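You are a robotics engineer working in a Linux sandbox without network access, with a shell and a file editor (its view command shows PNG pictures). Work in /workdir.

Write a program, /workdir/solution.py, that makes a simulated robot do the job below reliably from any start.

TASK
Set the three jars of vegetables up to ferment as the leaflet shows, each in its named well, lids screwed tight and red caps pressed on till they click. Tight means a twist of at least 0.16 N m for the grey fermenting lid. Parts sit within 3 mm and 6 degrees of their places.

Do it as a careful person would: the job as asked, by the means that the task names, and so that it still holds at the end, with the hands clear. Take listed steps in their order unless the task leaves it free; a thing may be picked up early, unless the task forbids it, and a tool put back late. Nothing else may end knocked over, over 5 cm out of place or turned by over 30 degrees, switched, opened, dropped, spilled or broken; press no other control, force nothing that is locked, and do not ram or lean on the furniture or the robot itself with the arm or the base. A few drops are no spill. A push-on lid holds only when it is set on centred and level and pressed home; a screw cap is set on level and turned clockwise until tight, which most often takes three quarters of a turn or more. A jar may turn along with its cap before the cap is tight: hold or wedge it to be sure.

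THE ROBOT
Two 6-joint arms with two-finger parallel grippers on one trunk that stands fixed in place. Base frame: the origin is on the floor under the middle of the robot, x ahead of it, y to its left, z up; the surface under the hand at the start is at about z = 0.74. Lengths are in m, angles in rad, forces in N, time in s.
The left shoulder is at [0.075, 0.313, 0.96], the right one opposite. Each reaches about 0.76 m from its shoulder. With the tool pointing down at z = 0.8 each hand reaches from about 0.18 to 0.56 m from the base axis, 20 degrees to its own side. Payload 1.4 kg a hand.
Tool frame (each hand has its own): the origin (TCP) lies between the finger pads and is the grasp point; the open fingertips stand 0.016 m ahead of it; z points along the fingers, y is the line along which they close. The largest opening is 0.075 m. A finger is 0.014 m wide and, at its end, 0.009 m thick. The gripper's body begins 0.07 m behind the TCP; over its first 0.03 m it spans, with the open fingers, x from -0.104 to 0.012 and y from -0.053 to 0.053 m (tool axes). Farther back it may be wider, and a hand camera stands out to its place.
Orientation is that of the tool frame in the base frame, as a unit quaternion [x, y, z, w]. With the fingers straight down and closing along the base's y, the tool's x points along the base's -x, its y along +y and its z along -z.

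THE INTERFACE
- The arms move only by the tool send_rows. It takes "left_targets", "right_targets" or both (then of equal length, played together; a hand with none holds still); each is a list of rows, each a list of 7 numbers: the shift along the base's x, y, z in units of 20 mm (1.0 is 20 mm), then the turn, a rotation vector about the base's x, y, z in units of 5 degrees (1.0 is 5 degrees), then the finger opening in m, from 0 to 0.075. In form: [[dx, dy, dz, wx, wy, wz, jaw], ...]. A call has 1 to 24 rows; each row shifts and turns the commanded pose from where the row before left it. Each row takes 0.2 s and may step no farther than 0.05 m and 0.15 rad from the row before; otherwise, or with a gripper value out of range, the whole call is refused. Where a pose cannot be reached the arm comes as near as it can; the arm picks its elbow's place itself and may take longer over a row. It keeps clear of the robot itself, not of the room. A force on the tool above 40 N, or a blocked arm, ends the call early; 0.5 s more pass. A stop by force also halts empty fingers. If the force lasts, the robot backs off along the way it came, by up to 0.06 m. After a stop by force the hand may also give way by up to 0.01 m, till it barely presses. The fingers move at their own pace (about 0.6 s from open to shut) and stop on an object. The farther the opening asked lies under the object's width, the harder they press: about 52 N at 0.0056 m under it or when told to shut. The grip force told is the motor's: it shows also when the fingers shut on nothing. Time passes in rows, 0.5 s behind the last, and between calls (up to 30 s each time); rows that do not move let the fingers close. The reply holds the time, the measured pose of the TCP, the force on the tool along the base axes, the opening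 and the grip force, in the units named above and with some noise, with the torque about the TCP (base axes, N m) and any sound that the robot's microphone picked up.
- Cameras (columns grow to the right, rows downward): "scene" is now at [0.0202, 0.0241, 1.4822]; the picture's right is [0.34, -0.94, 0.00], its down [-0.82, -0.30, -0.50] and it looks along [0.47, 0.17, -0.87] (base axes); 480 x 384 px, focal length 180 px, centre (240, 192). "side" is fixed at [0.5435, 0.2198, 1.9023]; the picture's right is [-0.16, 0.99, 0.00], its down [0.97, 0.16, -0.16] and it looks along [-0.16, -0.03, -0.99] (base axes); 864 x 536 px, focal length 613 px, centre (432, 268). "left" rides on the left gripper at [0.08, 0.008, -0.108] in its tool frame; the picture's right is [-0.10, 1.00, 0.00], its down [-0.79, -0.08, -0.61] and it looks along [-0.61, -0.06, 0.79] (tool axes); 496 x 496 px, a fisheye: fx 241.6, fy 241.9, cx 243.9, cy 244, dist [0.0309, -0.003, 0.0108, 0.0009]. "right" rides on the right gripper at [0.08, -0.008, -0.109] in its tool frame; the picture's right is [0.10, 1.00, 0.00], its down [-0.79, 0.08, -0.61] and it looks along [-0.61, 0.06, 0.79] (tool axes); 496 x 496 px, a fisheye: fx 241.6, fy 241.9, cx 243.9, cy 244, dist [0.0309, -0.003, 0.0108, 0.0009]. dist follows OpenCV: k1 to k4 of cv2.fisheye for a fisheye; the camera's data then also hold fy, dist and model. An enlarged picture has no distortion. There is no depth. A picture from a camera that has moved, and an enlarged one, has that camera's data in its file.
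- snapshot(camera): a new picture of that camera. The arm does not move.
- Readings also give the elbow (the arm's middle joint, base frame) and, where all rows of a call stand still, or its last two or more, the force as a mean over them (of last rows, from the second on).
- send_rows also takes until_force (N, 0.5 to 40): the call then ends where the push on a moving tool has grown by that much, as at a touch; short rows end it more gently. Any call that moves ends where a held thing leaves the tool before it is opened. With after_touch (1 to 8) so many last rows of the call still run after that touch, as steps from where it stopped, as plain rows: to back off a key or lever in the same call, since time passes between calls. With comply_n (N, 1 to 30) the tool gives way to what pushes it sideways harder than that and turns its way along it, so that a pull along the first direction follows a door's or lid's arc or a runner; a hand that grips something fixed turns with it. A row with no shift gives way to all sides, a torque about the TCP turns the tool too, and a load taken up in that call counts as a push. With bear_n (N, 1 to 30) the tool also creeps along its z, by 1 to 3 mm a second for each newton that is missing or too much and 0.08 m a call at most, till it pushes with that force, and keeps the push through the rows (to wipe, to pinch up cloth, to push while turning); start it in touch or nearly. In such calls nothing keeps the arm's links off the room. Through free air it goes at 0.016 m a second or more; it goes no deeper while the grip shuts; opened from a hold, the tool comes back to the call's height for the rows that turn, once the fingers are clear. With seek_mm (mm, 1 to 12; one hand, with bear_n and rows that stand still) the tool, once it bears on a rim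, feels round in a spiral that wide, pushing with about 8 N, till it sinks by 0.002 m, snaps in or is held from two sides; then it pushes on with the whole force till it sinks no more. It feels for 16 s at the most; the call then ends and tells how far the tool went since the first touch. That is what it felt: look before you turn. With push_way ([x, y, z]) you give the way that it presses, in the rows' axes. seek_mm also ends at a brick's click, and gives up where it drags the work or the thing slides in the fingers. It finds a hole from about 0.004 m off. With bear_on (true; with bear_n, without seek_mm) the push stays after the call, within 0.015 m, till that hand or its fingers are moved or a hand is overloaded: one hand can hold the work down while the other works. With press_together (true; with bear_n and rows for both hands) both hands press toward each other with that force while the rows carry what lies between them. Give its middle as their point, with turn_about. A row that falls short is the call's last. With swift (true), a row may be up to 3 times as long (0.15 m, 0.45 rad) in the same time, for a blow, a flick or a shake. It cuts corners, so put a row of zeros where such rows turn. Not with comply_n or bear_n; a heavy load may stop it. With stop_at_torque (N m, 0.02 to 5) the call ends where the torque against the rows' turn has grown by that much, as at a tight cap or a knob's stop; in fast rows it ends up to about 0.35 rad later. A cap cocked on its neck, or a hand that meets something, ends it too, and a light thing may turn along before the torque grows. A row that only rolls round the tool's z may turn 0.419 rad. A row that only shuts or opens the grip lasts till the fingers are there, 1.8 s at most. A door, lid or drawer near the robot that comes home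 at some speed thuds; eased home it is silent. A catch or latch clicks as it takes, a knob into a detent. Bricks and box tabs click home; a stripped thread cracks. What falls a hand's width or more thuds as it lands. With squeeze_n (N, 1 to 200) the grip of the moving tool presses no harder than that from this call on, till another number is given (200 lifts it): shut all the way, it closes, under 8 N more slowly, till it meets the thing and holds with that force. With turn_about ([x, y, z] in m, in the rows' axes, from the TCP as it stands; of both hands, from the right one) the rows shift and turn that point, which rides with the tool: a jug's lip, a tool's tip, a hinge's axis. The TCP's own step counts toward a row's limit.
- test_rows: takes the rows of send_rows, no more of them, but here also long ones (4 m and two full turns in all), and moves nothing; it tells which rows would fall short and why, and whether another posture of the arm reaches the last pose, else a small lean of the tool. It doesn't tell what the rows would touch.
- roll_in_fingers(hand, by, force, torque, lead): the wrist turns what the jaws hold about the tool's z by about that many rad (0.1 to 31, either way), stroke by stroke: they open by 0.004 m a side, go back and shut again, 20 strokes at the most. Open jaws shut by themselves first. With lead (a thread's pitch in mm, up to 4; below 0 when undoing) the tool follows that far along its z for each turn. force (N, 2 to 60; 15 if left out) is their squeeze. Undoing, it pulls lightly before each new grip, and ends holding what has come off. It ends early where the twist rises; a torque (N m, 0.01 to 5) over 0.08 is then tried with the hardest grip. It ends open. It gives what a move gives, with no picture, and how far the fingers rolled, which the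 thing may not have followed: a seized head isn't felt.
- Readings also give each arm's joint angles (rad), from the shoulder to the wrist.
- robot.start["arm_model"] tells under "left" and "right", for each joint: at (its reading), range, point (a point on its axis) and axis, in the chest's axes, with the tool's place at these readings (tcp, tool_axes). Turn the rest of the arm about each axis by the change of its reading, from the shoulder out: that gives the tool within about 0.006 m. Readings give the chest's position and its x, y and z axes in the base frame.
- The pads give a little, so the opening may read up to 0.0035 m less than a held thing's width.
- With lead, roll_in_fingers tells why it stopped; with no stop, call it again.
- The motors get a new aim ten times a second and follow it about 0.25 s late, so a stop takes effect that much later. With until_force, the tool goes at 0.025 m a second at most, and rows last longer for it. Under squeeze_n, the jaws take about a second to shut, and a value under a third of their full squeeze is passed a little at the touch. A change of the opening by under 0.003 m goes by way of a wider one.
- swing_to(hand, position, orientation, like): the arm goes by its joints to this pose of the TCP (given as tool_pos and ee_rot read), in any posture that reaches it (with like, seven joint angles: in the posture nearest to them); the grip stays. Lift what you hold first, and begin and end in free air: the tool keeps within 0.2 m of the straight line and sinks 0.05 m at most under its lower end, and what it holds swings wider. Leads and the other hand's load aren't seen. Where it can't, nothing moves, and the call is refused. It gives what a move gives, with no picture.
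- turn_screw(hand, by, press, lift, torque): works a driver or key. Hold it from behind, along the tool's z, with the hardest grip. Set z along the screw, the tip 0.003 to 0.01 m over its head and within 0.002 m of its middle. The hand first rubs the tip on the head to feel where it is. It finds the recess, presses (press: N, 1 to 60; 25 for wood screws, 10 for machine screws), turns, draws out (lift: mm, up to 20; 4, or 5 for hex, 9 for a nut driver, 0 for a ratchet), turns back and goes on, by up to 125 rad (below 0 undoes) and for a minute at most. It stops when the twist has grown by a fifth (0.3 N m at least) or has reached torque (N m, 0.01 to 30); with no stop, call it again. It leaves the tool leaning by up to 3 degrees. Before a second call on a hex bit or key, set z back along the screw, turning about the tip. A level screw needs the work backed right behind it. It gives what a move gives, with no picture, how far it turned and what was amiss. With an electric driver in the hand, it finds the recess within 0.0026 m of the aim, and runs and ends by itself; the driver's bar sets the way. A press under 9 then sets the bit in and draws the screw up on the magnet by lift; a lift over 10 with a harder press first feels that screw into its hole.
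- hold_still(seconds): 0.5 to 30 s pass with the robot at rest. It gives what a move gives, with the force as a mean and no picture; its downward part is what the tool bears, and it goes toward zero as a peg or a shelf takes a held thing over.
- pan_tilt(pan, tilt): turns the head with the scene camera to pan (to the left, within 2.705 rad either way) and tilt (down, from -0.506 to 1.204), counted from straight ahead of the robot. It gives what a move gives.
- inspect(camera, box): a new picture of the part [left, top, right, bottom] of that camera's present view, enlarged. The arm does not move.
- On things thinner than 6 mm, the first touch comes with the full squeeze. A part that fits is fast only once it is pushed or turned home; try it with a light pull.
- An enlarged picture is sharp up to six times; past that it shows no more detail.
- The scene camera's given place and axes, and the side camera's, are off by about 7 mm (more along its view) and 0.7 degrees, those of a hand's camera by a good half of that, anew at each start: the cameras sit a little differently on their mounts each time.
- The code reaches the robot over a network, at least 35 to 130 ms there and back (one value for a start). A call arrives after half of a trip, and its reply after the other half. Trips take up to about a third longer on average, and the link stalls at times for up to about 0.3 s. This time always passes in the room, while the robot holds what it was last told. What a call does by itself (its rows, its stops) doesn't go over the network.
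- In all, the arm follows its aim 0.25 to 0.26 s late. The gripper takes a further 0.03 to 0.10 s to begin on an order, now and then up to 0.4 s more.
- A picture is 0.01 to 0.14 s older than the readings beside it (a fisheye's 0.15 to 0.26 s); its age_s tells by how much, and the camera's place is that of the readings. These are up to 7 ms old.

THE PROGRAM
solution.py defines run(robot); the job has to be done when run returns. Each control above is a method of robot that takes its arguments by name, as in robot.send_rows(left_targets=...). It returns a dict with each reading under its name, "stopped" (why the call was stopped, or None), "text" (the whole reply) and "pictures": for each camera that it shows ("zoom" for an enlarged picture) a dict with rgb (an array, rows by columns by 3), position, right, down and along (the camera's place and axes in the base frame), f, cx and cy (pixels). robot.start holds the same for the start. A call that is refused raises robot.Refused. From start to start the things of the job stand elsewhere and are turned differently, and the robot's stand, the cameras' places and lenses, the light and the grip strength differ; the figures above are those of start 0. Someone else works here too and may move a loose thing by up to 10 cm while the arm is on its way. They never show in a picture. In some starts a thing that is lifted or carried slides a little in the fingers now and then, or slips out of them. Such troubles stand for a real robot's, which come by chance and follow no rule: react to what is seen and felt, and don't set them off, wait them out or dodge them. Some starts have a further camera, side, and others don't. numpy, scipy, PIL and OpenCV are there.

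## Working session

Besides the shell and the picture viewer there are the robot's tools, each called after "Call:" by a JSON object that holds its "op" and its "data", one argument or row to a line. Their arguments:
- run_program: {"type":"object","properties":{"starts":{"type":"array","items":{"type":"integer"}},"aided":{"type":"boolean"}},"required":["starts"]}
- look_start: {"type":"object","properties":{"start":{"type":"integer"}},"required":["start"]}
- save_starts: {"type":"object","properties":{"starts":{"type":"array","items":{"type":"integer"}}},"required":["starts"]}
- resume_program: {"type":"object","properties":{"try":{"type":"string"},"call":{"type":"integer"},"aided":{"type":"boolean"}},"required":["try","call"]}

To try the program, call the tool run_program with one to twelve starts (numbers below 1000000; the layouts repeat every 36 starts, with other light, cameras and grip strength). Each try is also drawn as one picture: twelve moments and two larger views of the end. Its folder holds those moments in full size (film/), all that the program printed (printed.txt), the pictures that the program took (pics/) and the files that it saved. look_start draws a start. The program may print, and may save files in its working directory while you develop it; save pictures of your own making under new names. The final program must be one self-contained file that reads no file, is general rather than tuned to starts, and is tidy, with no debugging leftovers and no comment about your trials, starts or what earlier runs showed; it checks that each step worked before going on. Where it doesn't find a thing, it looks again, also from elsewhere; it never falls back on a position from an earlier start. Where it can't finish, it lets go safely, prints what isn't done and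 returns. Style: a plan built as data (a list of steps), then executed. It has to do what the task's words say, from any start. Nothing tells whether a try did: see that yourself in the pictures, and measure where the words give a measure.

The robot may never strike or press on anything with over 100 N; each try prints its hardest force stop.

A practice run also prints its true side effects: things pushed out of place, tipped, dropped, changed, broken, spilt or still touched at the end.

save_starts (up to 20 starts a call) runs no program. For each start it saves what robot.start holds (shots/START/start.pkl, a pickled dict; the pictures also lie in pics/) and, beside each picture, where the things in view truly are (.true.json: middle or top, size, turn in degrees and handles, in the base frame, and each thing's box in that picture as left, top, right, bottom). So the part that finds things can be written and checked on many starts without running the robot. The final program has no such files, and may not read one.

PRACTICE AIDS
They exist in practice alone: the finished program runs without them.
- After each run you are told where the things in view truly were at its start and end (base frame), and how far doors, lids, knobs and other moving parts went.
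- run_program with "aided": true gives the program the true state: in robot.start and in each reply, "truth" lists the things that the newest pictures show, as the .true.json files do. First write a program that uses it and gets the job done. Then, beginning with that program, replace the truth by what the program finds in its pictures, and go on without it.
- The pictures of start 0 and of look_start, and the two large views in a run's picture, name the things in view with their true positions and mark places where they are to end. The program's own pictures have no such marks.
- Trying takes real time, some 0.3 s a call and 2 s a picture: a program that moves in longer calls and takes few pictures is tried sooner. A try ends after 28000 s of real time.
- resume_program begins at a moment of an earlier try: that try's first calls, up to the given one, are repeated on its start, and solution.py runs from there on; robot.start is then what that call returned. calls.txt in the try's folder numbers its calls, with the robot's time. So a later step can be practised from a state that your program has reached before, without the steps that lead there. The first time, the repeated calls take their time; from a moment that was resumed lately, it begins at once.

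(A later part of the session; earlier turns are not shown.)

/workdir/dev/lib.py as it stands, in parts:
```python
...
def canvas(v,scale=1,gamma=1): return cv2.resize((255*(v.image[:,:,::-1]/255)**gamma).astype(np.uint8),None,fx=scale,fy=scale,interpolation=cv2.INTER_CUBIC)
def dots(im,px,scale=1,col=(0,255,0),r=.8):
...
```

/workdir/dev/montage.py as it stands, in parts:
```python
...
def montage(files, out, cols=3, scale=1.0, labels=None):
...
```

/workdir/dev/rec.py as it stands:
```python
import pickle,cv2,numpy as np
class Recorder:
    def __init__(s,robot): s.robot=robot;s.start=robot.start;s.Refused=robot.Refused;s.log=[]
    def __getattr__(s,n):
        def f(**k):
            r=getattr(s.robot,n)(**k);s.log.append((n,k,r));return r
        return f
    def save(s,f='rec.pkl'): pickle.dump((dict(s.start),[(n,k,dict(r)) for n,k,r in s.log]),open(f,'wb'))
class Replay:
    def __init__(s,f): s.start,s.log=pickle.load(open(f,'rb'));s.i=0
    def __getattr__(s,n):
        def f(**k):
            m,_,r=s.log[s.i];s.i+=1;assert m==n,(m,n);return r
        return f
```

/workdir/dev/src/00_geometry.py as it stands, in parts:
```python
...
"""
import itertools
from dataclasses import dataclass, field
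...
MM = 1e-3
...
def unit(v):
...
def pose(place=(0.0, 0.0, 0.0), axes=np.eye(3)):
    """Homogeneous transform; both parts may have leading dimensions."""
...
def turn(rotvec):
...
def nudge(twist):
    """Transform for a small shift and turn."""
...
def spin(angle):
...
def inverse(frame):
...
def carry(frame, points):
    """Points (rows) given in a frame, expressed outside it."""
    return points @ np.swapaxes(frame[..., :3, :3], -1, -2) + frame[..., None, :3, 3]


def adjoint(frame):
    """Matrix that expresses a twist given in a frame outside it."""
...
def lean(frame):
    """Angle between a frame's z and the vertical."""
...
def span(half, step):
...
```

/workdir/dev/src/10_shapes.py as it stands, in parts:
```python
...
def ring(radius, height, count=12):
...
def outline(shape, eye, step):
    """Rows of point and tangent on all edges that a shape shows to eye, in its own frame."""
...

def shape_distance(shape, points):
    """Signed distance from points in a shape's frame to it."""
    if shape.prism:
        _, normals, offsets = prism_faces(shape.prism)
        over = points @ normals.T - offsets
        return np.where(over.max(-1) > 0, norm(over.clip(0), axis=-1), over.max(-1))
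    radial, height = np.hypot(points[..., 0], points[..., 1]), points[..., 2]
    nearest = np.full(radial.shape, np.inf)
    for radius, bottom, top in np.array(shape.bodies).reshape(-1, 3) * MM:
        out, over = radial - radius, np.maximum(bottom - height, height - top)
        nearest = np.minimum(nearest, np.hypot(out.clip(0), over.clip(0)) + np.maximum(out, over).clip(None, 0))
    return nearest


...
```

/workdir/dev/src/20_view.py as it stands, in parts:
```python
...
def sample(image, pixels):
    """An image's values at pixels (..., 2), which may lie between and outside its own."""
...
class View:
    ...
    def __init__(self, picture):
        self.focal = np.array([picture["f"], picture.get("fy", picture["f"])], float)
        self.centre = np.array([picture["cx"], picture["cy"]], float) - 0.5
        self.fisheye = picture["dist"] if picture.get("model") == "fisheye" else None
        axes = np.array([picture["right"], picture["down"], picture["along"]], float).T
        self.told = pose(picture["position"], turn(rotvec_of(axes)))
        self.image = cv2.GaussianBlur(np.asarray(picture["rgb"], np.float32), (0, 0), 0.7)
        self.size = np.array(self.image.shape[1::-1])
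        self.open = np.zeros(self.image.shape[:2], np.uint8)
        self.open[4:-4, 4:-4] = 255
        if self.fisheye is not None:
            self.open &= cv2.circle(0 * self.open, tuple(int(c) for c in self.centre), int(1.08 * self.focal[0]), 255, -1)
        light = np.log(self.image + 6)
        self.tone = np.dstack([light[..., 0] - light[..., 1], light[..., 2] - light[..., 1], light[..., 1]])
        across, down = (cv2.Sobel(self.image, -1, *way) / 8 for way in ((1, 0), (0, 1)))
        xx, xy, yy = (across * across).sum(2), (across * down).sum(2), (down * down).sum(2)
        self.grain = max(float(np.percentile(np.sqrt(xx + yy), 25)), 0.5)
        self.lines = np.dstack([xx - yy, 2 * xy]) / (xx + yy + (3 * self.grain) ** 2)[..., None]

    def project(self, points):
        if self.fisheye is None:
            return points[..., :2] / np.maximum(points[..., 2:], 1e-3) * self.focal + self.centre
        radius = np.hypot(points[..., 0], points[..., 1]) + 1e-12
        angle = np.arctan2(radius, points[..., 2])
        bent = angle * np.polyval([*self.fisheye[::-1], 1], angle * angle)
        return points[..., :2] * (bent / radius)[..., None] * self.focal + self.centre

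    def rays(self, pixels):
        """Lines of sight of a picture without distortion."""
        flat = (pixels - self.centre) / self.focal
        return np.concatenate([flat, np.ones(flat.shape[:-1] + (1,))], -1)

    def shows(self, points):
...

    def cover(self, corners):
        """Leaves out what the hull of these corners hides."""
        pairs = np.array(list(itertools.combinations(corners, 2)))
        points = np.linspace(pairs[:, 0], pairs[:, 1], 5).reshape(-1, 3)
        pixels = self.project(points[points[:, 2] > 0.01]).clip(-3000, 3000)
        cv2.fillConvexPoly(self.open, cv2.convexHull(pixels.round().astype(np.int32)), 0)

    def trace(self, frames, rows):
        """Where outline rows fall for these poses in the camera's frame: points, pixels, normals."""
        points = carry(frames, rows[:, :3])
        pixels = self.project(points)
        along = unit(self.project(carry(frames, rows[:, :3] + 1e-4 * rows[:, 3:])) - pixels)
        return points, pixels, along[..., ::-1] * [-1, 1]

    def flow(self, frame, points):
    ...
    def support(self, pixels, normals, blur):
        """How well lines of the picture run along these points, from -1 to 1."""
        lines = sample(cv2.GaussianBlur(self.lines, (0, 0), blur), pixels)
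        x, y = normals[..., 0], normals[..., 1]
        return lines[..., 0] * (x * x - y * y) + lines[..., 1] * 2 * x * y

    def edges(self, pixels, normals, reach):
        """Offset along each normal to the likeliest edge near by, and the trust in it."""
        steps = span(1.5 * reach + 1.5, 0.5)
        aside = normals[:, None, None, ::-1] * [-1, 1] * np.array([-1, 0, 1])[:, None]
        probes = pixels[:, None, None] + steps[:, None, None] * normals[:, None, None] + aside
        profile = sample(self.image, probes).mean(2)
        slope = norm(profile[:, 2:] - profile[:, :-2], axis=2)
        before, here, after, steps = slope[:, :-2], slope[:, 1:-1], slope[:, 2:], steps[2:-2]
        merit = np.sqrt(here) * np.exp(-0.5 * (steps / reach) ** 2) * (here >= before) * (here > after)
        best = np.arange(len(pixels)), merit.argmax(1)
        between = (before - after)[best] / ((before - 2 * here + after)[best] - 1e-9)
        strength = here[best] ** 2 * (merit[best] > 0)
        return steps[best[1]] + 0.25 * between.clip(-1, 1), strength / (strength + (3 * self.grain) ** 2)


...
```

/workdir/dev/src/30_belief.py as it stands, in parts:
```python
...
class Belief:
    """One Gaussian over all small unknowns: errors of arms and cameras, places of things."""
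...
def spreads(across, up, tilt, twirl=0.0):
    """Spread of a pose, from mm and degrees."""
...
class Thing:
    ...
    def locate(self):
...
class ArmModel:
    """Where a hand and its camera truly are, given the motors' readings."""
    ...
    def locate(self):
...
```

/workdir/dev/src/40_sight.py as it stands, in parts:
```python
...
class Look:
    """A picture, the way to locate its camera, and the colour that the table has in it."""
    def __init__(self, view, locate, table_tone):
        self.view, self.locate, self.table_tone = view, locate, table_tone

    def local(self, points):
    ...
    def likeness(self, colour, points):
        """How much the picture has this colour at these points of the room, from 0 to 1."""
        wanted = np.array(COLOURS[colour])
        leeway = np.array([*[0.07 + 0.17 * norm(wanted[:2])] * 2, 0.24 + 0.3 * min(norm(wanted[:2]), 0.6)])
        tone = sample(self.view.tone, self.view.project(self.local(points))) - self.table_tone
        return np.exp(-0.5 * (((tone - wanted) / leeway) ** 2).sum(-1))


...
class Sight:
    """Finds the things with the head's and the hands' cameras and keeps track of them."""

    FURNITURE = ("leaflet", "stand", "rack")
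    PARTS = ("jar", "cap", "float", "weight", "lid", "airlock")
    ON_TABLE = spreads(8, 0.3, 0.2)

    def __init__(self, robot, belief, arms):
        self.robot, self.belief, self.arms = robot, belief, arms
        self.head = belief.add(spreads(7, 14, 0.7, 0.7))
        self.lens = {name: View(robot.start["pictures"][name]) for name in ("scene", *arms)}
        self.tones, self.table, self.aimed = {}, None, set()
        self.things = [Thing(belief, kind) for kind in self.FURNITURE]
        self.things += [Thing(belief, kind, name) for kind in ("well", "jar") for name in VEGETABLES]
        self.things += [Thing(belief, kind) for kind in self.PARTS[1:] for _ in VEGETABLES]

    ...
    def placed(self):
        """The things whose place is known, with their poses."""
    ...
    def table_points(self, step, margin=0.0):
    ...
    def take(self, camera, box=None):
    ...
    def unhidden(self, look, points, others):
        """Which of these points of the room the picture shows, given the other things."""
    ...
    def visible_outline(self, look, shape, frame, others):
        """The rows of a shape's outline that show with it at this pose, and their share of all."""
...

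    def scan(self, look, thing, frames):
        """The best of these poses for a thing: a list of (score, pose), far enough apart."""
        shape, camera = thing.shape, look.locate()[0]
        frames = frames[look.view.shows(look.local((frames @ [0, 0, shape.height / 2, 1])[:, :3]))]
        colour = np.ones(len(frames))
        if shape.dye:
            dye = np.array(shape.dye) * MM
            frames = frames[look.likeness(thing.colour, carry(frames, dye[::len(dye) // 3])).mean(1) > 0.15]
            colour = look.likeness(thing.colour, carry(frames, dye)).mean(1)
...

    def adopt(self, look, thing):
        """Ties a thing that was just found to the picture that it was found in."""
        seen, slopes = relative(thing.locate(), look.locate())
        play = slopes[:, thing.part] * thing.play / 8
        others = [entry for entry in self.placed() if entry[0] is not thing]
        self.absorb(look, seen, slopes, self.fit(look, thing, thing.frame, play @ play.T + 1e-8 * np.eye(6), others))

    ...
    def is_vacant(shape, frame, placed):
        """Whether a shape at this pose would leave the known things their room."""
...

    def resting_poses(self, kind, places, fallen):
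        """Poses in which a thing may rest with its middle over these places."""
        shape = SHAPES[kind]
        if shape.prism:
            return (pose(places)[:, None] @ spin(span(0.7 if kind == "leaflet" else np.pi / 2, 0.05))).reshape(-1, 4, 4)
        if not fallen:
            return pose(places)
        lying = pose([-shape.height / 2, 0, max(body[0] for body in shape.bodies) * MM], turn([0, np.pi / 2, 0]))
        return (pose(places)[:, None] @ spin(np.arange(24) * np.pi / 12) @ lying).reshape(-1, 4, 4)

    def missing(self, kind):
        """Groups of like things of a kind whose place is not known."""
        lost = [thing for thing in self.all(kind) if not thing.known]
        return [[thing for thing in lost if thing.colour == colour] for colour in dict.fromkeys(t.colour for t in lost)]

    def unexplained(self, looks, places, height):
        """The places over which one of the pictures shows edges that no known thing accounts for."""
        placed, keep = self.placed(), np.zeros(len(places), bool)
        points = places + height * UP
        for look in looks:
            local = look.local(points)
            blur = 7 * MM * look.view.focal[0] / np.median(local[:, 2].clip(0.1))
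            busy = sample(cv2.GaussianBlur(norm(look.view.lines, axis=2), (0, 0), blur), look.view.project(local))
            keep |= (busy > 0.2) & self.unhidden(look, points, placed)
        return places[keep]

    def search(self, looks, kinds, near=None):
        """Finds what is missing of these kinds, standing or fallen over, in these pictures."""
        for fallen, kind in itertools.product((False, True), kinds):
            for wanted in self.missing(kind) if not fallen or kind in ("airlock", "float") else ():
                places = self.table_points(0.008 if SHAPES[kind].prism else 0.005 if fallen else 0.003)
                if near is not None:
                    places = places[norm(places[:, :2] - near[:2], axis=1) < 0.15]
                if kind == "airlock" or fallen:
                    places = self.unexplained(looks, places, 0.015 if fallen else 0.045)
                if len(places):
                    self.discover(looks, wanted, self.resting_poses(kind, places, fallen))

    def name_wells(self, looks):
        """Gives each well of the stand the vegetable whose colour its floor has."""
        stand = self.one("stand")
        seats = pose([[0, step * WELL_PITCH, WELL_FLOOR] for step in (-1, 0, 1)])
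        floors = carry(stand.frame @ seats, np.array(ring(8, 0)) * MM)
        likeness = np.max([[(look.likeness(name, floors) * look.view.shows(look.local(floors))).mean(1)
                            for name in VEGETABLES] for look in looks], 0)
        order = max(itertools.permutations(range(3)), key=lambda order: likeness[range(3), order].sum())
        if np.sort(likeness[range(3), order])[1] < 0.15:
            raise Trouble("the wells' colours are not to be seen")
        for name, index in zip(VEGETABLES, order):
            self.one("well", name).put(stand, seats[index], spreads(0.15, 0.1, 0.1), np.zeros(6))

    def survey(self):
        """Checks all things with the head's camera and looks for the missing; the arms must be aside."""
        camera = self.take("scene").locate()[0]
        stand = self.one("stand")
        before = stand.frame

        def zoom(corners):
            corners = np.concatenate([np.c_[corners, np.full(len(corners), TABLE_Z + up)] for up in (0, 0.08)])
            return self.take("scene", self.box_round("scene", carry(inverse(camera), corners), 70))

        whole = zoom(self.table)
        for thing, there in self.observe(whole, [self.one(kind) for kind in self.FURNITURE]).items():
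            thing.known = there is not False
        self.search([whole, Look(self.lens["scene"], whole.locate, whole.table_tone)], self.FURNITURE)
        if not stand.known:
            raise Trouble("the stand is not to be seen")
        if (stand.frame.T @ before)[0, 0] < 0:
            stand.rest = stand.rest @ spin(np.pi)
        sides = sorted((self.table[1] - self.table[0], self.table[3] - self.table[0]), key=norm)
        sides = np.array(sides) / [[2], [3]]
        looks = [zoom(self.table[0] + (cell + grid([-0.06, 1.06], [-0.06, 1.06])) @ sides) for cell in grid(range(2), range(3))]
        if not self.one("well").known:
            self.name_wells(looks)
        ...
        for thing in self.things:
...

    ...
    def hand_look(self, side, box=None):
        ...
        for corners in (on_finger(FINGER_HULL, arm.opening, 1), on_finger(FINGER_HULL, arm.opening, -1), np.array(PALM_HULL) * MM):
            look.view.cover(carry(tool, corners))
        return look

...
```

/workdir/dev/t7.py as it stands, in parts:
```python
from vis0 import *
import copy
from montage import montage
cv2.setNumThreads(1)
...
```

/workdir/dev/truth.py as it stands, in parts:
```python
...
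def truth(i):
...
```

```bash
cd /workdir/dev; cat > v1.py <<'E'
from lib import *
from rec import Replay
import sys,time
from truth import truth
def overlay(S,look,scale=1,only=None):
    im=canvas(look.view,scale);im[cv2.resize(look.view.open,None,fx=scale,fy=scale)<128]//=2;P=S.placed()
    for t,F in P:
        if only and t not in only: continue
        r=S.visible_outline(look,t.shape,F,[e for e in P if e[0] is not t])[0]
        if len(r): dots(im,look.view.project(look.local(carry(F,r[:,:3]))),scale,r=.6)
    return im
if __name__=='__main__':
    r=Replay(sys.argv[1]+'/rec.pkl');B=Belief();S=Sight(r,B,{h:ArmModel(B,h,r.start) for h in ARM_FOOT});L=[];take=S.take
    S.take=lambda *a:(L.append(take(*a)),L[-1])[1]
    import cProfile,pstats;pr=cProfile.Profile();pr.runcall(S.survey);pstats.Stats(pr).sort_stats('cumtime').print_stats(14)
    print(S.table)
    for t in truth(int(sys.argv[1].split('start')[-1])):
        k=t['name'].split()[-1];c=min(S.all(k),key=lambda x:norm(x.middle-t['centre']));print(k,((c.middle-t['centre'])*1e3).round(1),end='; ')
    montage([overlay(S,l) for l in L],'m.png',4)
E
python3 v1.py ../runs/011_start5 | cut -c1-700 | grep -v '^$'
```

```text
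         3341957 function calls (3204828 primitive calls) in 26.033 seconds
   Ordered by: cumulative time
   List reduced from 337 to 14 due to restriction <14>
   ncalls  tottime  percall  cumtime  percall filename:lineno(function)
        1    0.000    0.000   26.033   26.033 /workdir/dev/src/40_sight.py:337(survey)
        2    0.004    0.002   25.129   12.564 /workdir/dev/src/40_sight.py:312(search)
       11    0.008    0.001   22.282    2.026 /workdir/dev/src/40_sight.py:252(discover)
48078/46681    0.036    0.000   17.624    0.000 {built-in method builtins.sorted}
      284    0.006    0.000   17.590    0.062 /workdir/dev/src/40_sight.py:255(<genexpr>)
       54    1.562    0.029   17.584    0.326 /workdir/dev/src/40_sight.py:217(scan)
      259    2.587    0.010    8.121    0.031 /workdir/dev/src/40_sight.py:12(likeness)
    10240    7.515    0.001    7.547    0.001 /workdir/dev/src/00_geometry.py:62(carry)
      986    0.086    0.000    4.270    0.004 /workdir/dev/src/40_sight.py:118(unhidden)
      164    0.008    0.000    4.029    0.025 /workdir/dev/src/40_sight.py:137(fit)
      345    0.002    0.000    3.395    0.010 /workdir/dev/src/40_sight.py:9(local)
     6046    3.243    0.001    3.243    0.001 /workdir/dev/src/20_view.py:33(project)
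      835    0.025    0.000    2.998    0.004 /workdir/dev/src/40_sight.py:130(visible_outline)
     3470    0.144    0.000    2.722    0.001 /workdir/dev/src/10_shapes.py:140(hidden_by)
[[ 0.1842 -0.3499]
 [ 0.7076 -0.3576]
 [ 0.7245  0.7944]
 [ 0.2011  0.8021]]
jar [-0.2 -3.3  0.5]; jar [-1.3 -2.   0.5]; airlock [-5.1 -1.6  0. ]; airlock [-20.8   3.9  17. ]; airlock [-5.7 -1.9  0. ]; stand [-2.3 -2.  -0.1]; lid [-1.  -2.6 -0.1]; lid [-2.7 -2.7 -0.1]; jar [-0.8 -1.   0.5]; cap [-3.8 -0.8 -0. ]; weight [-1.3 -1.3 -0.4]; weight [-0.  -0.4 -0.4]; weight [ 0.1 -1.7 -0.4]; float [-4.3 -0.8 -0. ]; float [-4.4 -2.5 -0. ]; float [-4.5 -3.4  0. ]; 
```

View /workdir/dev/m.png

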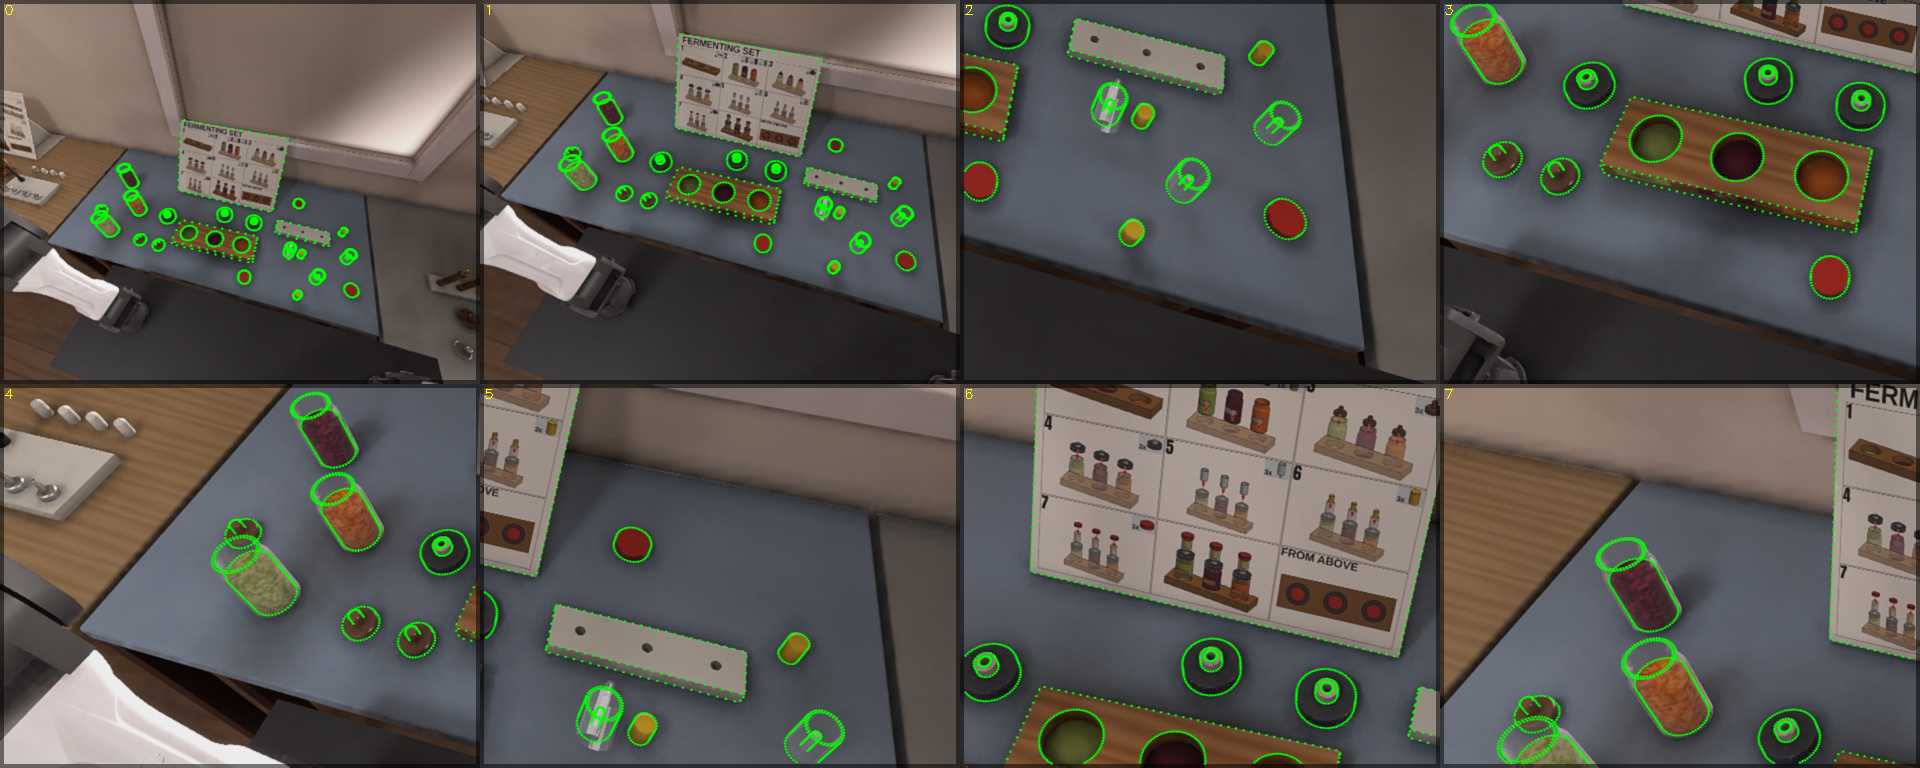

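```bash
cd /workdir/dev/src && python3 - <<'E'
def sub(f,a,b):
    s=open(f).read();assert a in s,(f,a);open(f,'w').write(s.replace(a,b))
sub('00_geometry.py','''    return points @ np.swapaxes(frame[..., :3, :3], -1, -2) + frame[..., None, :3, 3]
''','''    if frame.ndim == 2:
        return points @ frame[:3, :3].T + frame[:3, 3]
    rows = frame[..., :3, :].reshape(-1, 4) @ np.c_[points, np.ones(len(points))].T
    return np.swapaxes(rows.reshape(frame.shape[:-2] + (3, len(points))), -1, -2)
''')
sub('20_view.py','''        profile = sample(self.image, probes).mean(2)
        slope = norm(profile[:, 2:] - profile[:, :-2], axis=2)
        before, here, after, steps = slope[:, :-2], slope[:, 1:-1], slope[:, 2:], steps[2:-2]
        merit = np.sqrt(here) * np.exp(-0.5 * (steps / reach) ** 2) * (here >= before) * (here > after)
''','''        strip = sample(self.image, probes)
        slope = norm((strip[:, 2:] - strip[:, :-2]).mean(2), axis=2)
        before, here, after, steps = slope[:, :-2], slope[:, 1:-1], slope[:, 2:], steps[2:-2]
        square = (here ** 2 - 0.7 * ((strip[:, 2:-2, 2] - strip[:, 2:-2, 0]) ** 2).sum(2)).clip(0)
        merit = square ** 0.25 * np.exp(-0.5 * (steps / reach) ** 2) * (here >= before) * (here > after)
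''')
sub('20_view.py','strength = here[best] ** 2 * (merit[best] > 0)','strength = square[best] * (merit[best] > 0)')
sub('40_sight.py','''        self.view, self.locate, self.table_tone = view, locate, table_tone
''','''        self.view, self.locate, self.table_tone, self.colours = view, locate, table_tone, {}
''')
sub('40_sight.py','''        wanted = np.array(COLOURS[colour])
        leeway = np.array([*[0.07 + 0.17 * norm(wanted[:2])] * 2, 0.24 + 0.3 * min(norm(wanted[:2]), 0.6)])
        tone = sample(self.view.tone, self.view.project(self.local(points))) - self.table_tone
        return np.exp(-0.5 * (((tone - wanted) / leeway) ** 2).sum(-1))
''','''        if colour not in self.colours:
            vivid = norm(COLOURS[colour][:2])
            leeway = [0.07 + 0.17 * vivid, 0.07 + 0.17 * vivid, 0.24 + 0.3 * min(vivid, 0.6)]
            apart = (self.view.tone - self.table_tone - COLOURS[colour]) / leeway
            self.colours[colour] = np.exp(-0.5 * (apart ** 2).sum(-1)).astype(np.float32)
        return sample(self.colours[colour], self.view.project(self.local(points)))
''')
s=open('40_sight.py').read()
a=s.index('    def scan(self');b=s.index('    def adopt')
s=s[:a]+'''    def scan(self, look, thing, places, stance):
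        """The best of these places for a thing in one stance: a list of (score, pose)."""
        shape, camera = thing.shape, look.locate()[0]
        places = places[look.view.shows(look.local(places + (stance @ [0, 0, shape.height / 2, 1])[:3]))]
        colour = np.ones(len(places))
        if shape.dye:
            dye = carry(stance, np.array(shape.dye) * MM)
            for some in (dye[::len(dye) // 3], dye):
                colour = look.likeness(thing.colour, places[:, None] + some).mean(1) if len(places) else colour
                places, colour = places[colour > 0.2], colour[colour > 0.2]
        if not len(places):
            return []
        best = np.argsort(-colour)[:400 if shape.prism else None]
        places, colour = places[best], colour[best]
        frames = pose(places) @ stance
        eyes = (inverse(frames) @ camera)[:, :3, 3]
        facing, usual = np.arctan2(eyes[:, 1], eyes[:, 0]), np.median(eyes, 0)
        turned = frames @ spin((facing - np.arctan2(usual[1], usual[0])) * (not shape.prism))
        rows = outline(shape, usual, 2 * MM)
        points, pixels, normals = look.view.trace(inverse(camera) @ turned, rows[::max(len(rows) // 60, 1)])
        shown = look.view.shows(points)
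        blur = max((2.4 if shape.prism else 1.6) * MM * look.view.focal[0] / norm(usual), 1.0)
        score = (look.view.support(pixels, normals, blur) * shown).sum(1) / np.maximum(shown.sum(1), 0.8 * shown.shape[1])
        score *= np.minimum(0.3 + 1.4 * colour, 1)
        found = []
        while score.max() > 0.15 and len(found) < 6:
            found.append((score.max(), frames[score.argmax()]))
            score[norm(places - places[score.argmax()], axis=1) < (0.05 if shape.prism else 0.012)] = 0
        return found

    def discover(self, looks, wanted, trials):
        """Looks for these like things, by trials of (places, stance), and takes the best fits for them."""
        shape, placed, fits = wanted[0].shape, self.placed(), []
        finds = [(score, look, frame) for look in looks for trial in trials for score, frame in self.scan(look, wanted[0], *trial)]
        for score, look, frame in sorted(finds, key=lambda find: -find[0]):
            rivals = sum(norm((fit[2] - frame) @ [0, 0, shape.height / 2, 1]) < 0.03 for fit in fits)
            if len(fits) < 8 * len(wanted) and rivals < 5 and self.is_vacant(shape, frame, placed):
                about = adjoint(pose(axes=frame[:3, :3].T)) * self.table_spread(shape, frame, 4, 3)
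                fit = self.fit(look, wanted[0], frame, about @ about.T, placed)
                showing = self.visible_outline(look, shape, frame, placed)[1]
                fits.append((fit.share * min(showing + 0.35, 1.0) * min(0.5 + 1.2 * score, 1.0), look, frame @ nudge(fit.twist)))
        waiting = list(wanted)
        for merit, look, frame in sorted(fits, key=lambda fit: -fit[0]):
            if waiting and merit > 0.45 and self.is_vacant(shape, frame, self.placed()):
                self.lay(waiting[-1], frame, 25)
                self.adopt(look, waiting.pop())

    @staticmethod
    def table_spread(shape, frame, across, twirl):
        """Spread of something that rests on the table; upright round things have no turn to speak of."""
        return spreads(across, 0.3, 0.2, twirl if shape.prism or lean(frame) > 1 else 0.0)

    def lay(self, thing, frame, across):
        """Takes a thing to rest on the table, to within so many mm."""
        thing.put(None, frame, self.table_spread(thing.shape, frame, across, 5), self.table_spread(thing.shape, frame, 10, 6))

'''+s[b:]
a=s.index('    def resting_poses');b=s.index('    def missing')
s=s[:a]+s[b:]
a=s.index('    def search(self');b=s.index('    def name_wells')
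s=s[:a]+'''    def search(self, looks, kinds, near=None):
        """Finds what is missing of these kinds, standing or fallen over, in these pictures."""
        for kind in kinds:
            for wanted in self.missing(kind):
                shape = SHAPES[kind]
                fine, coarse = (self.table_points(step) for step in (0.003, 0.008 if shape.prism else 0.005))
                if near is not None:
                    fine, coarse = (places[norm(places[:, :2] - near[:2], axis=1) < 0.15] for places in (fine, coarse))
                if shape.prism:
                    trials = [(coarse, stance) for stance in spin(span(0.7 if kind == "leaflet" else np.pi / 2, 0.05))]
                else:
                    trials = [(fine if shape.dye else self.unexplained(looks, fine, 0.045), np.eye(4))]
                if kind in ("airlock", "float"):
                    lying = pose([-shape.height / 2, 0, shape.bodies[-1][0] * MM], turn([0, np.pi / 2, 0]))
                    coarse = coarse if shape.dye else self.unexplained(looks, coarse, 0.017)
                    trials += [(coarse, stance) for stance in spin(np.arange(24 if kind == "airlock" else 12) * np.pi / 12) @ lying]
                self.discover(looks, wanted, trials)

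'''+s[b:]
s=s.replace("    ON_TABLE = spreads(8, 0.3, 0.2)\n","")
s=s.replace("self.search([whole, Look(self.lens[\"scene\"], whole.locate, whole.table_tone)], self.FURNITURE)","self.search([whole], self.FURNITURE)")
s=s.replace("for up in (0, 0.08)])","for up in (0, height)])").replace("def zoom(corners):","def zoom(corners, height=0.08):").replace("whole = zoom(self.table)","whole = zoom(self.table, 0.1)")
open('40_sight.py','w').write(s)
sub('20_view.py','''        lines = sample(cv2.GaussianBlur(self.lines, (0, 0), blur), pixels)
''','''        blur = round(float(blur), 1)
        if blur not in self.blurred:
            self.blurred[blur] = cv2.GaussianBlur(self.lines, (0, 0), blur)
        lines = sample(self.blurred[blur], pixels)
''')
sub('20_view.py','''** 2)[..., None]

''','''** 2)[..., None]
        self.blurred = {}

''')
E
cd ..; sed -i 's/    import cProfile/    fit=S.fit\n    def f2(l,t,F,*a):\n        r=fit(l,t,F,*a)\n        if t.kind=="airlock" and not t.known: print(L.index(l),(F@[0,0,.034,1])[:3],round(lean(F),1),round(r.share,2))\n        return r\n    S.fit=f2\n    import cProfile/; s/print_stats(14)/print_stats(8)/' v1.py; python3 v1.py ../runs/011_start5 | cut -c1-700 | grep -v '^$'
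```

```text
5 [ 0.4002 -0.2736  0.774 ] 0.0 0.89
2 [ 0.4002 -0.2736  0.774 ] 0.0 0.85
2 [ 0.3072 -0.1716  0.774 ] 0.0 0.85
2 [ 0.4092 -0.2776  0.757 ] 1.6 0.68
5 [ 0.6892 -0.0326  0.757 ] 1.6 0.53
5 [ 0.7042 -0.0326  0.757 ] 1.6 0.6
5 [ 0.4092 -0.2776  0.757 ] 1.6 0.67
5 [ 0.4042 -0.2776  0.757 ] 1.6 0.71
2 [ 0.3642 -0.0076  0.757 ] 1.6 0.46
2 [ 0.3892 -0.0826  0.757 ] 1.6 0.81
3 [0.4592 0.4924 0.757 ] 1.6 0.44
3 [0.4842 0.5224 0.757 ] 1.6 0.43
4 [0.3692 0.5824 0.757 ] 1.6 0.41
7 [0.5792 0.6024 0.757 ] 1.6 0.33
4 [0.2092 0.5324 0.757 ] 1.6 0.41
4 [0.2092 0.5124 0.757 ] 1.6 0.54
7 [0.5742 0.5974 0.757 ] 1.6 0.42
4 [0.5742 0.5974 0.757 ] 1.6 0.52
4 [0.5792 0.6024 0.757 ] 1.6 0.39
2 [ 0.3492 -0.0076  0.757 ] 1.6 0.4
2 [0.4192 0.0724 0.757 ] 1.6 0.37
5 [ 0.6492 -0.0326  0.757 ] 1.6 0.47
5 [ 0.3892 -0.0826  0.757 ] 1.6 0.81
7 [0.3742 0.5924 0.757 ] 1.6 0.49
         4542624 function calls (4361622 primitive calls) in 26.724 seconds
   Ordered by: cumulative time
   List reduced from 375 to 8 due to restriction <8>
   ncalls  tottime  percall  cumtime  percall filename:lineno(function)
        1    0.000    0.000   26.724   26.724 /workdir/dev/src/40_sight.py:336(survey)
        2    0.002    0.001   25.217   12.609 /workdir/dev/src/40_sight.py:305(search)
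       11    0.032    0.003   21.809    1.983 /workdir/dev/src/40_sight.py:248(discover)
      423    1.056    0.002   16.194    0.038 /workdir/dev/src/40_sight.py:218(scan)
     1210    0.497    0.000    6.264    0.005 /workdir/dev/src/20_view.py:57(trace)
     7636    6.036    0.001    6.036    0.001 /workdir/dev/src/20_view.py:34(project)
     1008    0.110    0.000    5.337    0.005 /workdir/dev/src/40_sight.py:119(unhidden)
      169    0.002    0.000    4.700    0.028 /workdir/dev/v1.py:16(f2)
[[ 0.1842 -0.3499]
 [ 0.7076 -0.3576]
 [ 0.7245  0.7944]
 [ 0.2011  0.8021]]
jar [-0.1 -3.1  0.5]; jar [-1.2 -1.8  0.5]; airlock [-5.1 -1.3  0. ]; airlock [-4.3 -2.3  0. ]; airlock [-5.9 -1.4  0. ]; stand [-2.3 -1.8 -0.1]; lid [-1.  -2.5 -0.1]; lid [-2.9 -2.6 -0.1]; jar [-0.7 -0.7  0.5]; cap [-3.8 -0.5 -0. ]; weight [-1.2 -1.1 -0.4]; weight [ 0.  -0.2 -0.4]; weight [ 0.2 -1.5 -0.4]; float [-4.3 -0.5 -0. ]; float [-4.5 -2.2 -0. ]; float [-4.8 -2.9 -0. ]; 
```

```bash
cd /workdir/dev && cat > ed.py <<'E'
import glob
def sub(f,a,b,n=1):
    f=glob.glob('/workdir/dev/src/'+f+'*')[0];s=open(f).read();assert s.count(a)>=1,('missing',f,a);assert n==0 or s.count(a)==n,('count',s.count(a),a);open(f,'w').write(s.replace(a,b))
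def cut(f,a,b,new):
    """replace from the start of a up to the start of b"""
    f=glob.glob('/workdir/dev/src/'+f+'*')[0];s=open(f).read();assert s.count(a)==1,('count',s.count(a),a);i=s.index(a);j=s.index(b,i+1) if b else len(s);open(f,'w').write(s[:i]+new+s[j:])
E
python3 - <<'E'
from ed import *
cut('20','    def project(','    def rays','''    def project(self, points):
        x, y, z = points[..., 0], points[..., 1], points[..., 2]
        if self.fisheye is None:
            scale = 1 / np.maximum(z, 1e-3)
        else:
            radius = np.sqrt(x * x + y * y) + 1e-12
            angle = np.arctan2(radius, z)
            scale = angle * np.polyval([*self.fisheye[::-1], 1], angle * angle) / radius
        return np.stack([x * scale * self.focal[0] + self.centre[0], y * scale * self.focal[1] + self.centre[1]], -1)

''')
sub('20','''        along = unit(self.project(carry(frames, rows[:, :3] + 1e-4 * rows[:, 3:])) - pixels)
        return points, pixels, along[..., ::-1] * [-1, 1]
''','''        x, y = np.moveaxis(self.project(carry(frames, rows[:, :3] + 1e-4 * rows[:, 3:])) - pixels, -1, 0)
        length = np.sqrt(x * x + y * y) + 1e-12
        return points, pixels, np.stack([-y / length, x / length], -1)
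''')
cut('40','    def unexplained','    def name_wells','''    def promising(self, looks, thing, places, height):
        """The places over which a picture shows the thing's colour or, for a clear one, edges unaccounted for."""
        placed, keep = self.placed(), np.zeros(len(places), bool)
        points = places + height * UP
        for look in looks:
            local = look.local(points)
            if thing.shape.dye:
                aside = thing.shape.bodies[0][0] * 0.7 * MM * np.array(ring(1, 0, 3))
                likely = look.likeness(thing.colour, points[:, None] + aside).mean(1) > 0.15
            else:
                blur = 7 * MM * look.view.focal[0] / np.median(local[:, 2].clip(0.1))
                likely = sample(cv2.GaussianBlur(norm(look.view.lines, axis=2), (0, 0), blur), look.view.project(local)) > 0.2
            likely &= look.view.shows(local)
            if likely.any():
                keep[likely] |= self.unhidden(look, points[likely], placed) | bool(thing.shape.dye)
        for kind, place in self.mirages:
            keep &= (kind != thing.kind) | (norm(places[:, :2] - place[:2], axis=1) > 0.02)
        return places[keep]

    def search(self, looks, kinds, near=None):
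        """Finds what is missing of these kinds, standing or fallen over, in these pictures."""
        for wanted in [group for kind in kinds for group in self.missing(kind)]:
            thing, shape = wanted[0], wanted[0].shape
            places = self.table_points(0.008 if shape.prism else 0.0035)
            if near is not None:
                places = places[norm(places[:, :2] - near[:2], axis=1) < 0.15]
            if shape.prism:
                trials = [(places, stance) for stance in spin(span(0.7 if thing.kind == "leaflet" else np.pi / 2, 0.05))]
            else:
                height = shape.dye[0][2] * MM if shape.dye else 0.65 * shape.height
                trials = [(self.promising(looks, thing, places, height), np.eye(4))]
            if thing.kind in ("airlock", "float"):
                radius = shape.bodies[-1][0] * MM
                lying = pose([-shape.height / 2, 0, radius], turn([0, np.pi / 2, 0]))
                places = self.promising(looks, thing, places[::2], radius)
                trials += [(places, stance) for stance in spin(np.arange(12 if shape.dye else 24) * np.pi / 12) @ lying]
            self.discover(looks, wanted, trials)

''')
sub('40','self.tones, self.table, self.aimed = {}, None, set()','self.tones, self.table, self.aimed, self.mirages = {}, None, set(), []')
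sub('40','merit > 0.45 and','merit > (0.45 if shape.dye else 0.55) and')
E
sed -i 's/if t.kind=="airlock" and not t.known: print(L.index(l),/if t.kind=="airlock" and not t.known and r.share>.55: print(L.index(l),/' v1.py; python3 v1.py ../runs/011_start5 | cut -c1-700 | grep -v '^$'
```

```text
5 [ 0.4012 -0.2736  0.774 ] 0.0 0.89
2 [ 0.4012 -0.2736  0.774 ] 0.0 0.85
2 [ 0.3067 -0.1721  0.774 ] 0.0 0.86
2 [ 0.4047 -0.2771  0.757 ] 1.6 0.67
5 [ 0.4047 -0.2771  0.757 ] 1.6 0.71
         4701738 function calls (4516314 primitive calls) in 21.463 seconds
   Ordered by: cumulative time
   List reduced from 374 to 8 due to restriction <8>
   ncalls  tottime  percall  cumtime  percall filename:lineno(function)
        1    0.000    0.000   21.463   21.463 /workdir/dev/src/40_sight.py:345(survey)
        2    0.002    0.001   20.029   10.014 /workdir/dev/src/40_sight.py:313(search)
       11    0.039    0.004   17.132    1.557 /workdir/dev/src/40_sight.py:248(discover)
      423    0.735    0.002   11.022    0.026 /workdir/dev/src/40_sight.py:218(scan)
      166    0.002    0.000    5.186    0.031 /workdir/dev/v1.py:16(f2)
      166    0.012    0.000    5.182    0.031 /workdir/dev/src/40_sight.py:138(fit)
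     1191    0.737    0.001    4.582    0.004 /workdir/dev/src/20_view.py:59(trace)
     7659    2.649    0.000    4.224    0.001 /workdir/dev/src/20_view.py:34(project)
[[ 0.1842 -0.3499]
 [ 0.7076 -0.3576]
 [ 0.7245  0.7944]
 [ 0.2011  0.8021]]
jar [ 0.  -2.9  0.5]; jar [-1.  -1.7  0.5]; airlock [-5.1 -1.2  0. ]; airlock [-89.1 -91.2  17. ]; airlock [-5.9 -1.3 -0. ]; stand [-2.3 -1.6 -0.1]; lid [-0.9 -2.3 -0.1]; lid [-2.7 -2.4 -0.1]; jar [-0.6 -0.5  0.5]; cap [-3.8 -0.4 -0. ]; weight [-1.1 -1.  -0.4]; weight [ 0.1 -0.1 -0.4]; weight [ 0.5 -1.3 -0.4]; float [-4.3 -0.3 -0. ]; float [-4.5 -2.1 -0. ]; float [-4.8 -2.8 -0. ]; 
```

```bash
cd /workdir/dev && python3 - <<'E'
from ed import *
cut('20','    def cover(','    def trace','''    def silhouette(self, corners):
        """Mask of what the hull of these corners takes up in the picture."""
        pairs = np.array(list(itertools.combinations(corners, 2)))
        points = np.linspace(pairs[:, 0], pairs[:, 1], 2 if self.fisheye is None else 7).reshape(-1, 3)
        pixels = self.project(points[points[:, 2] > 0.01]).clip(-3000, 3000).round().astype(np.int32)
        mask = np.zeros_like(self.open)
        return cv2.fillConvexPoly(mask, cv2.convexHull(pixels), 1) > 0 if len(pixels) else mask > 0

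    def only(self, mask):
        """A copy that has no lines outside the mask."""
        rest = copy.copy(self)
        rest.lines, rest.blurred = self.lines * cv2.erode(mask.astype(np.uint8), np.ones((5, 5)))[..., None], {}
        return rest

''')
sub('00','import itertools','import copy\nimport itertools')
sub('40','look.view.cover(carry(tool, corners))','look.view.open[look.view.silhouette(carry(tool, corners))] = 0')
sub('10','def shape_distance','''def hull_of(shape):
    """Corners of a hull round a shape."""
    if shape.prism:
        return np.array([(x, y, z) for x, z in shape.prism[1] for y in (-shape.prism[0] / 2, shape.prism[0] / 2)]) * MM
    return np.array([point for radius, *heights in shape.bodies for z in heights for point in ring(radius, z)]).reshape(-1, 3) * MM


def shape_distance''')
sub('40','''        finds = [(score, look, frame) for look in looks for trial in trials for score, frame in self.scan(look, wanted[0], *trial)]
''','''        finds = [(score, look, frame) for look, rest in zip(looks, rests) for trial in trials
                 for score, frame in self.scan(rest, wanted[0], *trial)]
''')
sub('40','def discover(self, looks, wanted, trials):','def discover(self, looks, rests, wanted, trials):')
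sub('40','self.discover(looks, wanted, trials)','self.discover(looks, rests, wanted, trials)')
sub('40','''            places = self.table_points(0.008 if''','''            rests = looks if shape.dye else [self.unexplained(look) for look in looks]
            places = self.table_points(0.008 if''')
sub('40','self.promising(looks,','self.promising(rests,',2)
sub('40','    def promising(','''    def unexplained(self, look):
        """A picture with only those lines left that lie on the table and belong to no known thing."""
        free = look.view.silhouette(look.local(np.c_[self.table, np.full(4, TABLE_Z)]))
        for thing, frame in self.placed():
            if thing.kind != "well":
                free &= ~look.view.silhouette(look.local(carry(frame, hull_of(thing.shape))))
        return Look(look.view.only(free), look.locate, look.table_tone)

    def promising(''')
sub('40','''            likely &= look.view.shows(local)
            if likely.any():
                keep[likely] |= self.unhidden(look, points[likely], placed) | bool(thing.shape.dye)
''','''            keep |= likely & look.view.shows(local)
''')
sub('40','''        placed, keep = self.placed(), np.zeros(len(places), bool)
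        points = places + height * UP
''','''        points, keep = places + height * UP, np.zeros(len(places), bool)
''')
sub('40','look.view.project(local)) > 0.2','look.view.project(local)) > 0.17')
sub('40','fit.share * min(showing + 0.35, 1.0) * min(0.5 + 1.2 * score, 1.0)','fit.share * min(showing + 0.35, 1.0) * min(0.6 + 1.2 * score, 1.0)')
E
python3 v1.py ../runs/011_start5 | cut -c1-700 | grep -v '^$'
```

```text
5 [ 0.4012 -0.2736  0.774 ] 0.0 0.89
2 [ 0.4012 -0.2736  0.774 ] 0.0 0.85
2 [ 0.3067 -0.1721  0.774 ] 0.0 0.85
2 [ 0.4082 -0.2806  0.757 ] 1.6 0.67
5 [ 0.4047 -0.2771  0.757 ] 1.6 0.71
2 [ 0.3907 -0.0811  0.757 ] 1.6 0.75
2 [ 0.3732 -0.0776  0.774 ] 0.0 0.57
2 [ 0.3907 -0.0811  0.757 ] 1.6 0.81
2 [ 0.3662 -0.1196  0.757 ] 1.6 0.62
5 [ 0.3907 -0.0811  0.757 ] 1.6 0.82
2 [ 0.4047 -0.2771  0.757 ] 1.6 0.71
5 [ 0.3732 -0.0776  0.757 ] 1.6 0.69
5 [ 0.3662 -0.1196  0.757 ] 1.6 0.64
         4535612 function calls (4345311 primitive calls) in 17.565 seconds
   Ordered by: cumulative time
   List reduced from 397 to 8 due to restriction <8>
   ncalls  tottime  percall  cumtime  percall filename:lineno(function)
        1    0.001    0.001   17.565   17.565 /workdir/dev/src/40_sight.py:352(survey)
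        2    0.001    0.001   16.360    8.180 /workdir/dev/src/40_sight.py:319(search)
       11    0.043    0.004   14.206    1.291 /workdir/dev/src/40_sight.py:248(discover)
      423    0.602    0.001    8.567    0.020 /workdir/dev/src/40_sight.py:218(scan)
      169    0.002    0.000    4.772    0.028 /workdir/dev/v1.py:16(f2)
      169    0.011    0.000    4.766    0.028 /workdir/dev/src/40_sight.py:138(fit)
      858    0.026    0.000    3.416    0.004 /workdir/dev/src/40_sight.py:131(visible_outline)
     1206    0.546    0.000    3.378    0.003 /workdir/dev/src/20_view.py:66(trace)
[[ 0.1842 -0.3499]
 [ 0.7076 -0.3576]
 [ 0.7245  0.7944]
 [ 0.2011  0.8021]]
jar [-0.2 -3.1  0.5]; jar [-1.2 -1.8  0.5]; airlock [-5.2 -1.3  0. ]; airlock [-4.4 -2.3  0. ]; airlock [-6.  -1.4 -0. ]; stand [-2.4 -1.8 -0.1]; lid [-1.1 -2.5 -0.1]; lid [-2.9 -2.6 -0.1]; jar [-0.8 -0.8  0.5]; cap [-3.9 -0.5  0. ]; weight [-1.3 -1.1 -0.4]; weight [-0.  -0.2 -0.4]; weight [ 0.2 -1.5 -0.4]; float [-4.4 -0.5 -0. ]; float [-4.6 -2.2 -0. ]; float [-4.9 -2.9 -0. ]; 
```

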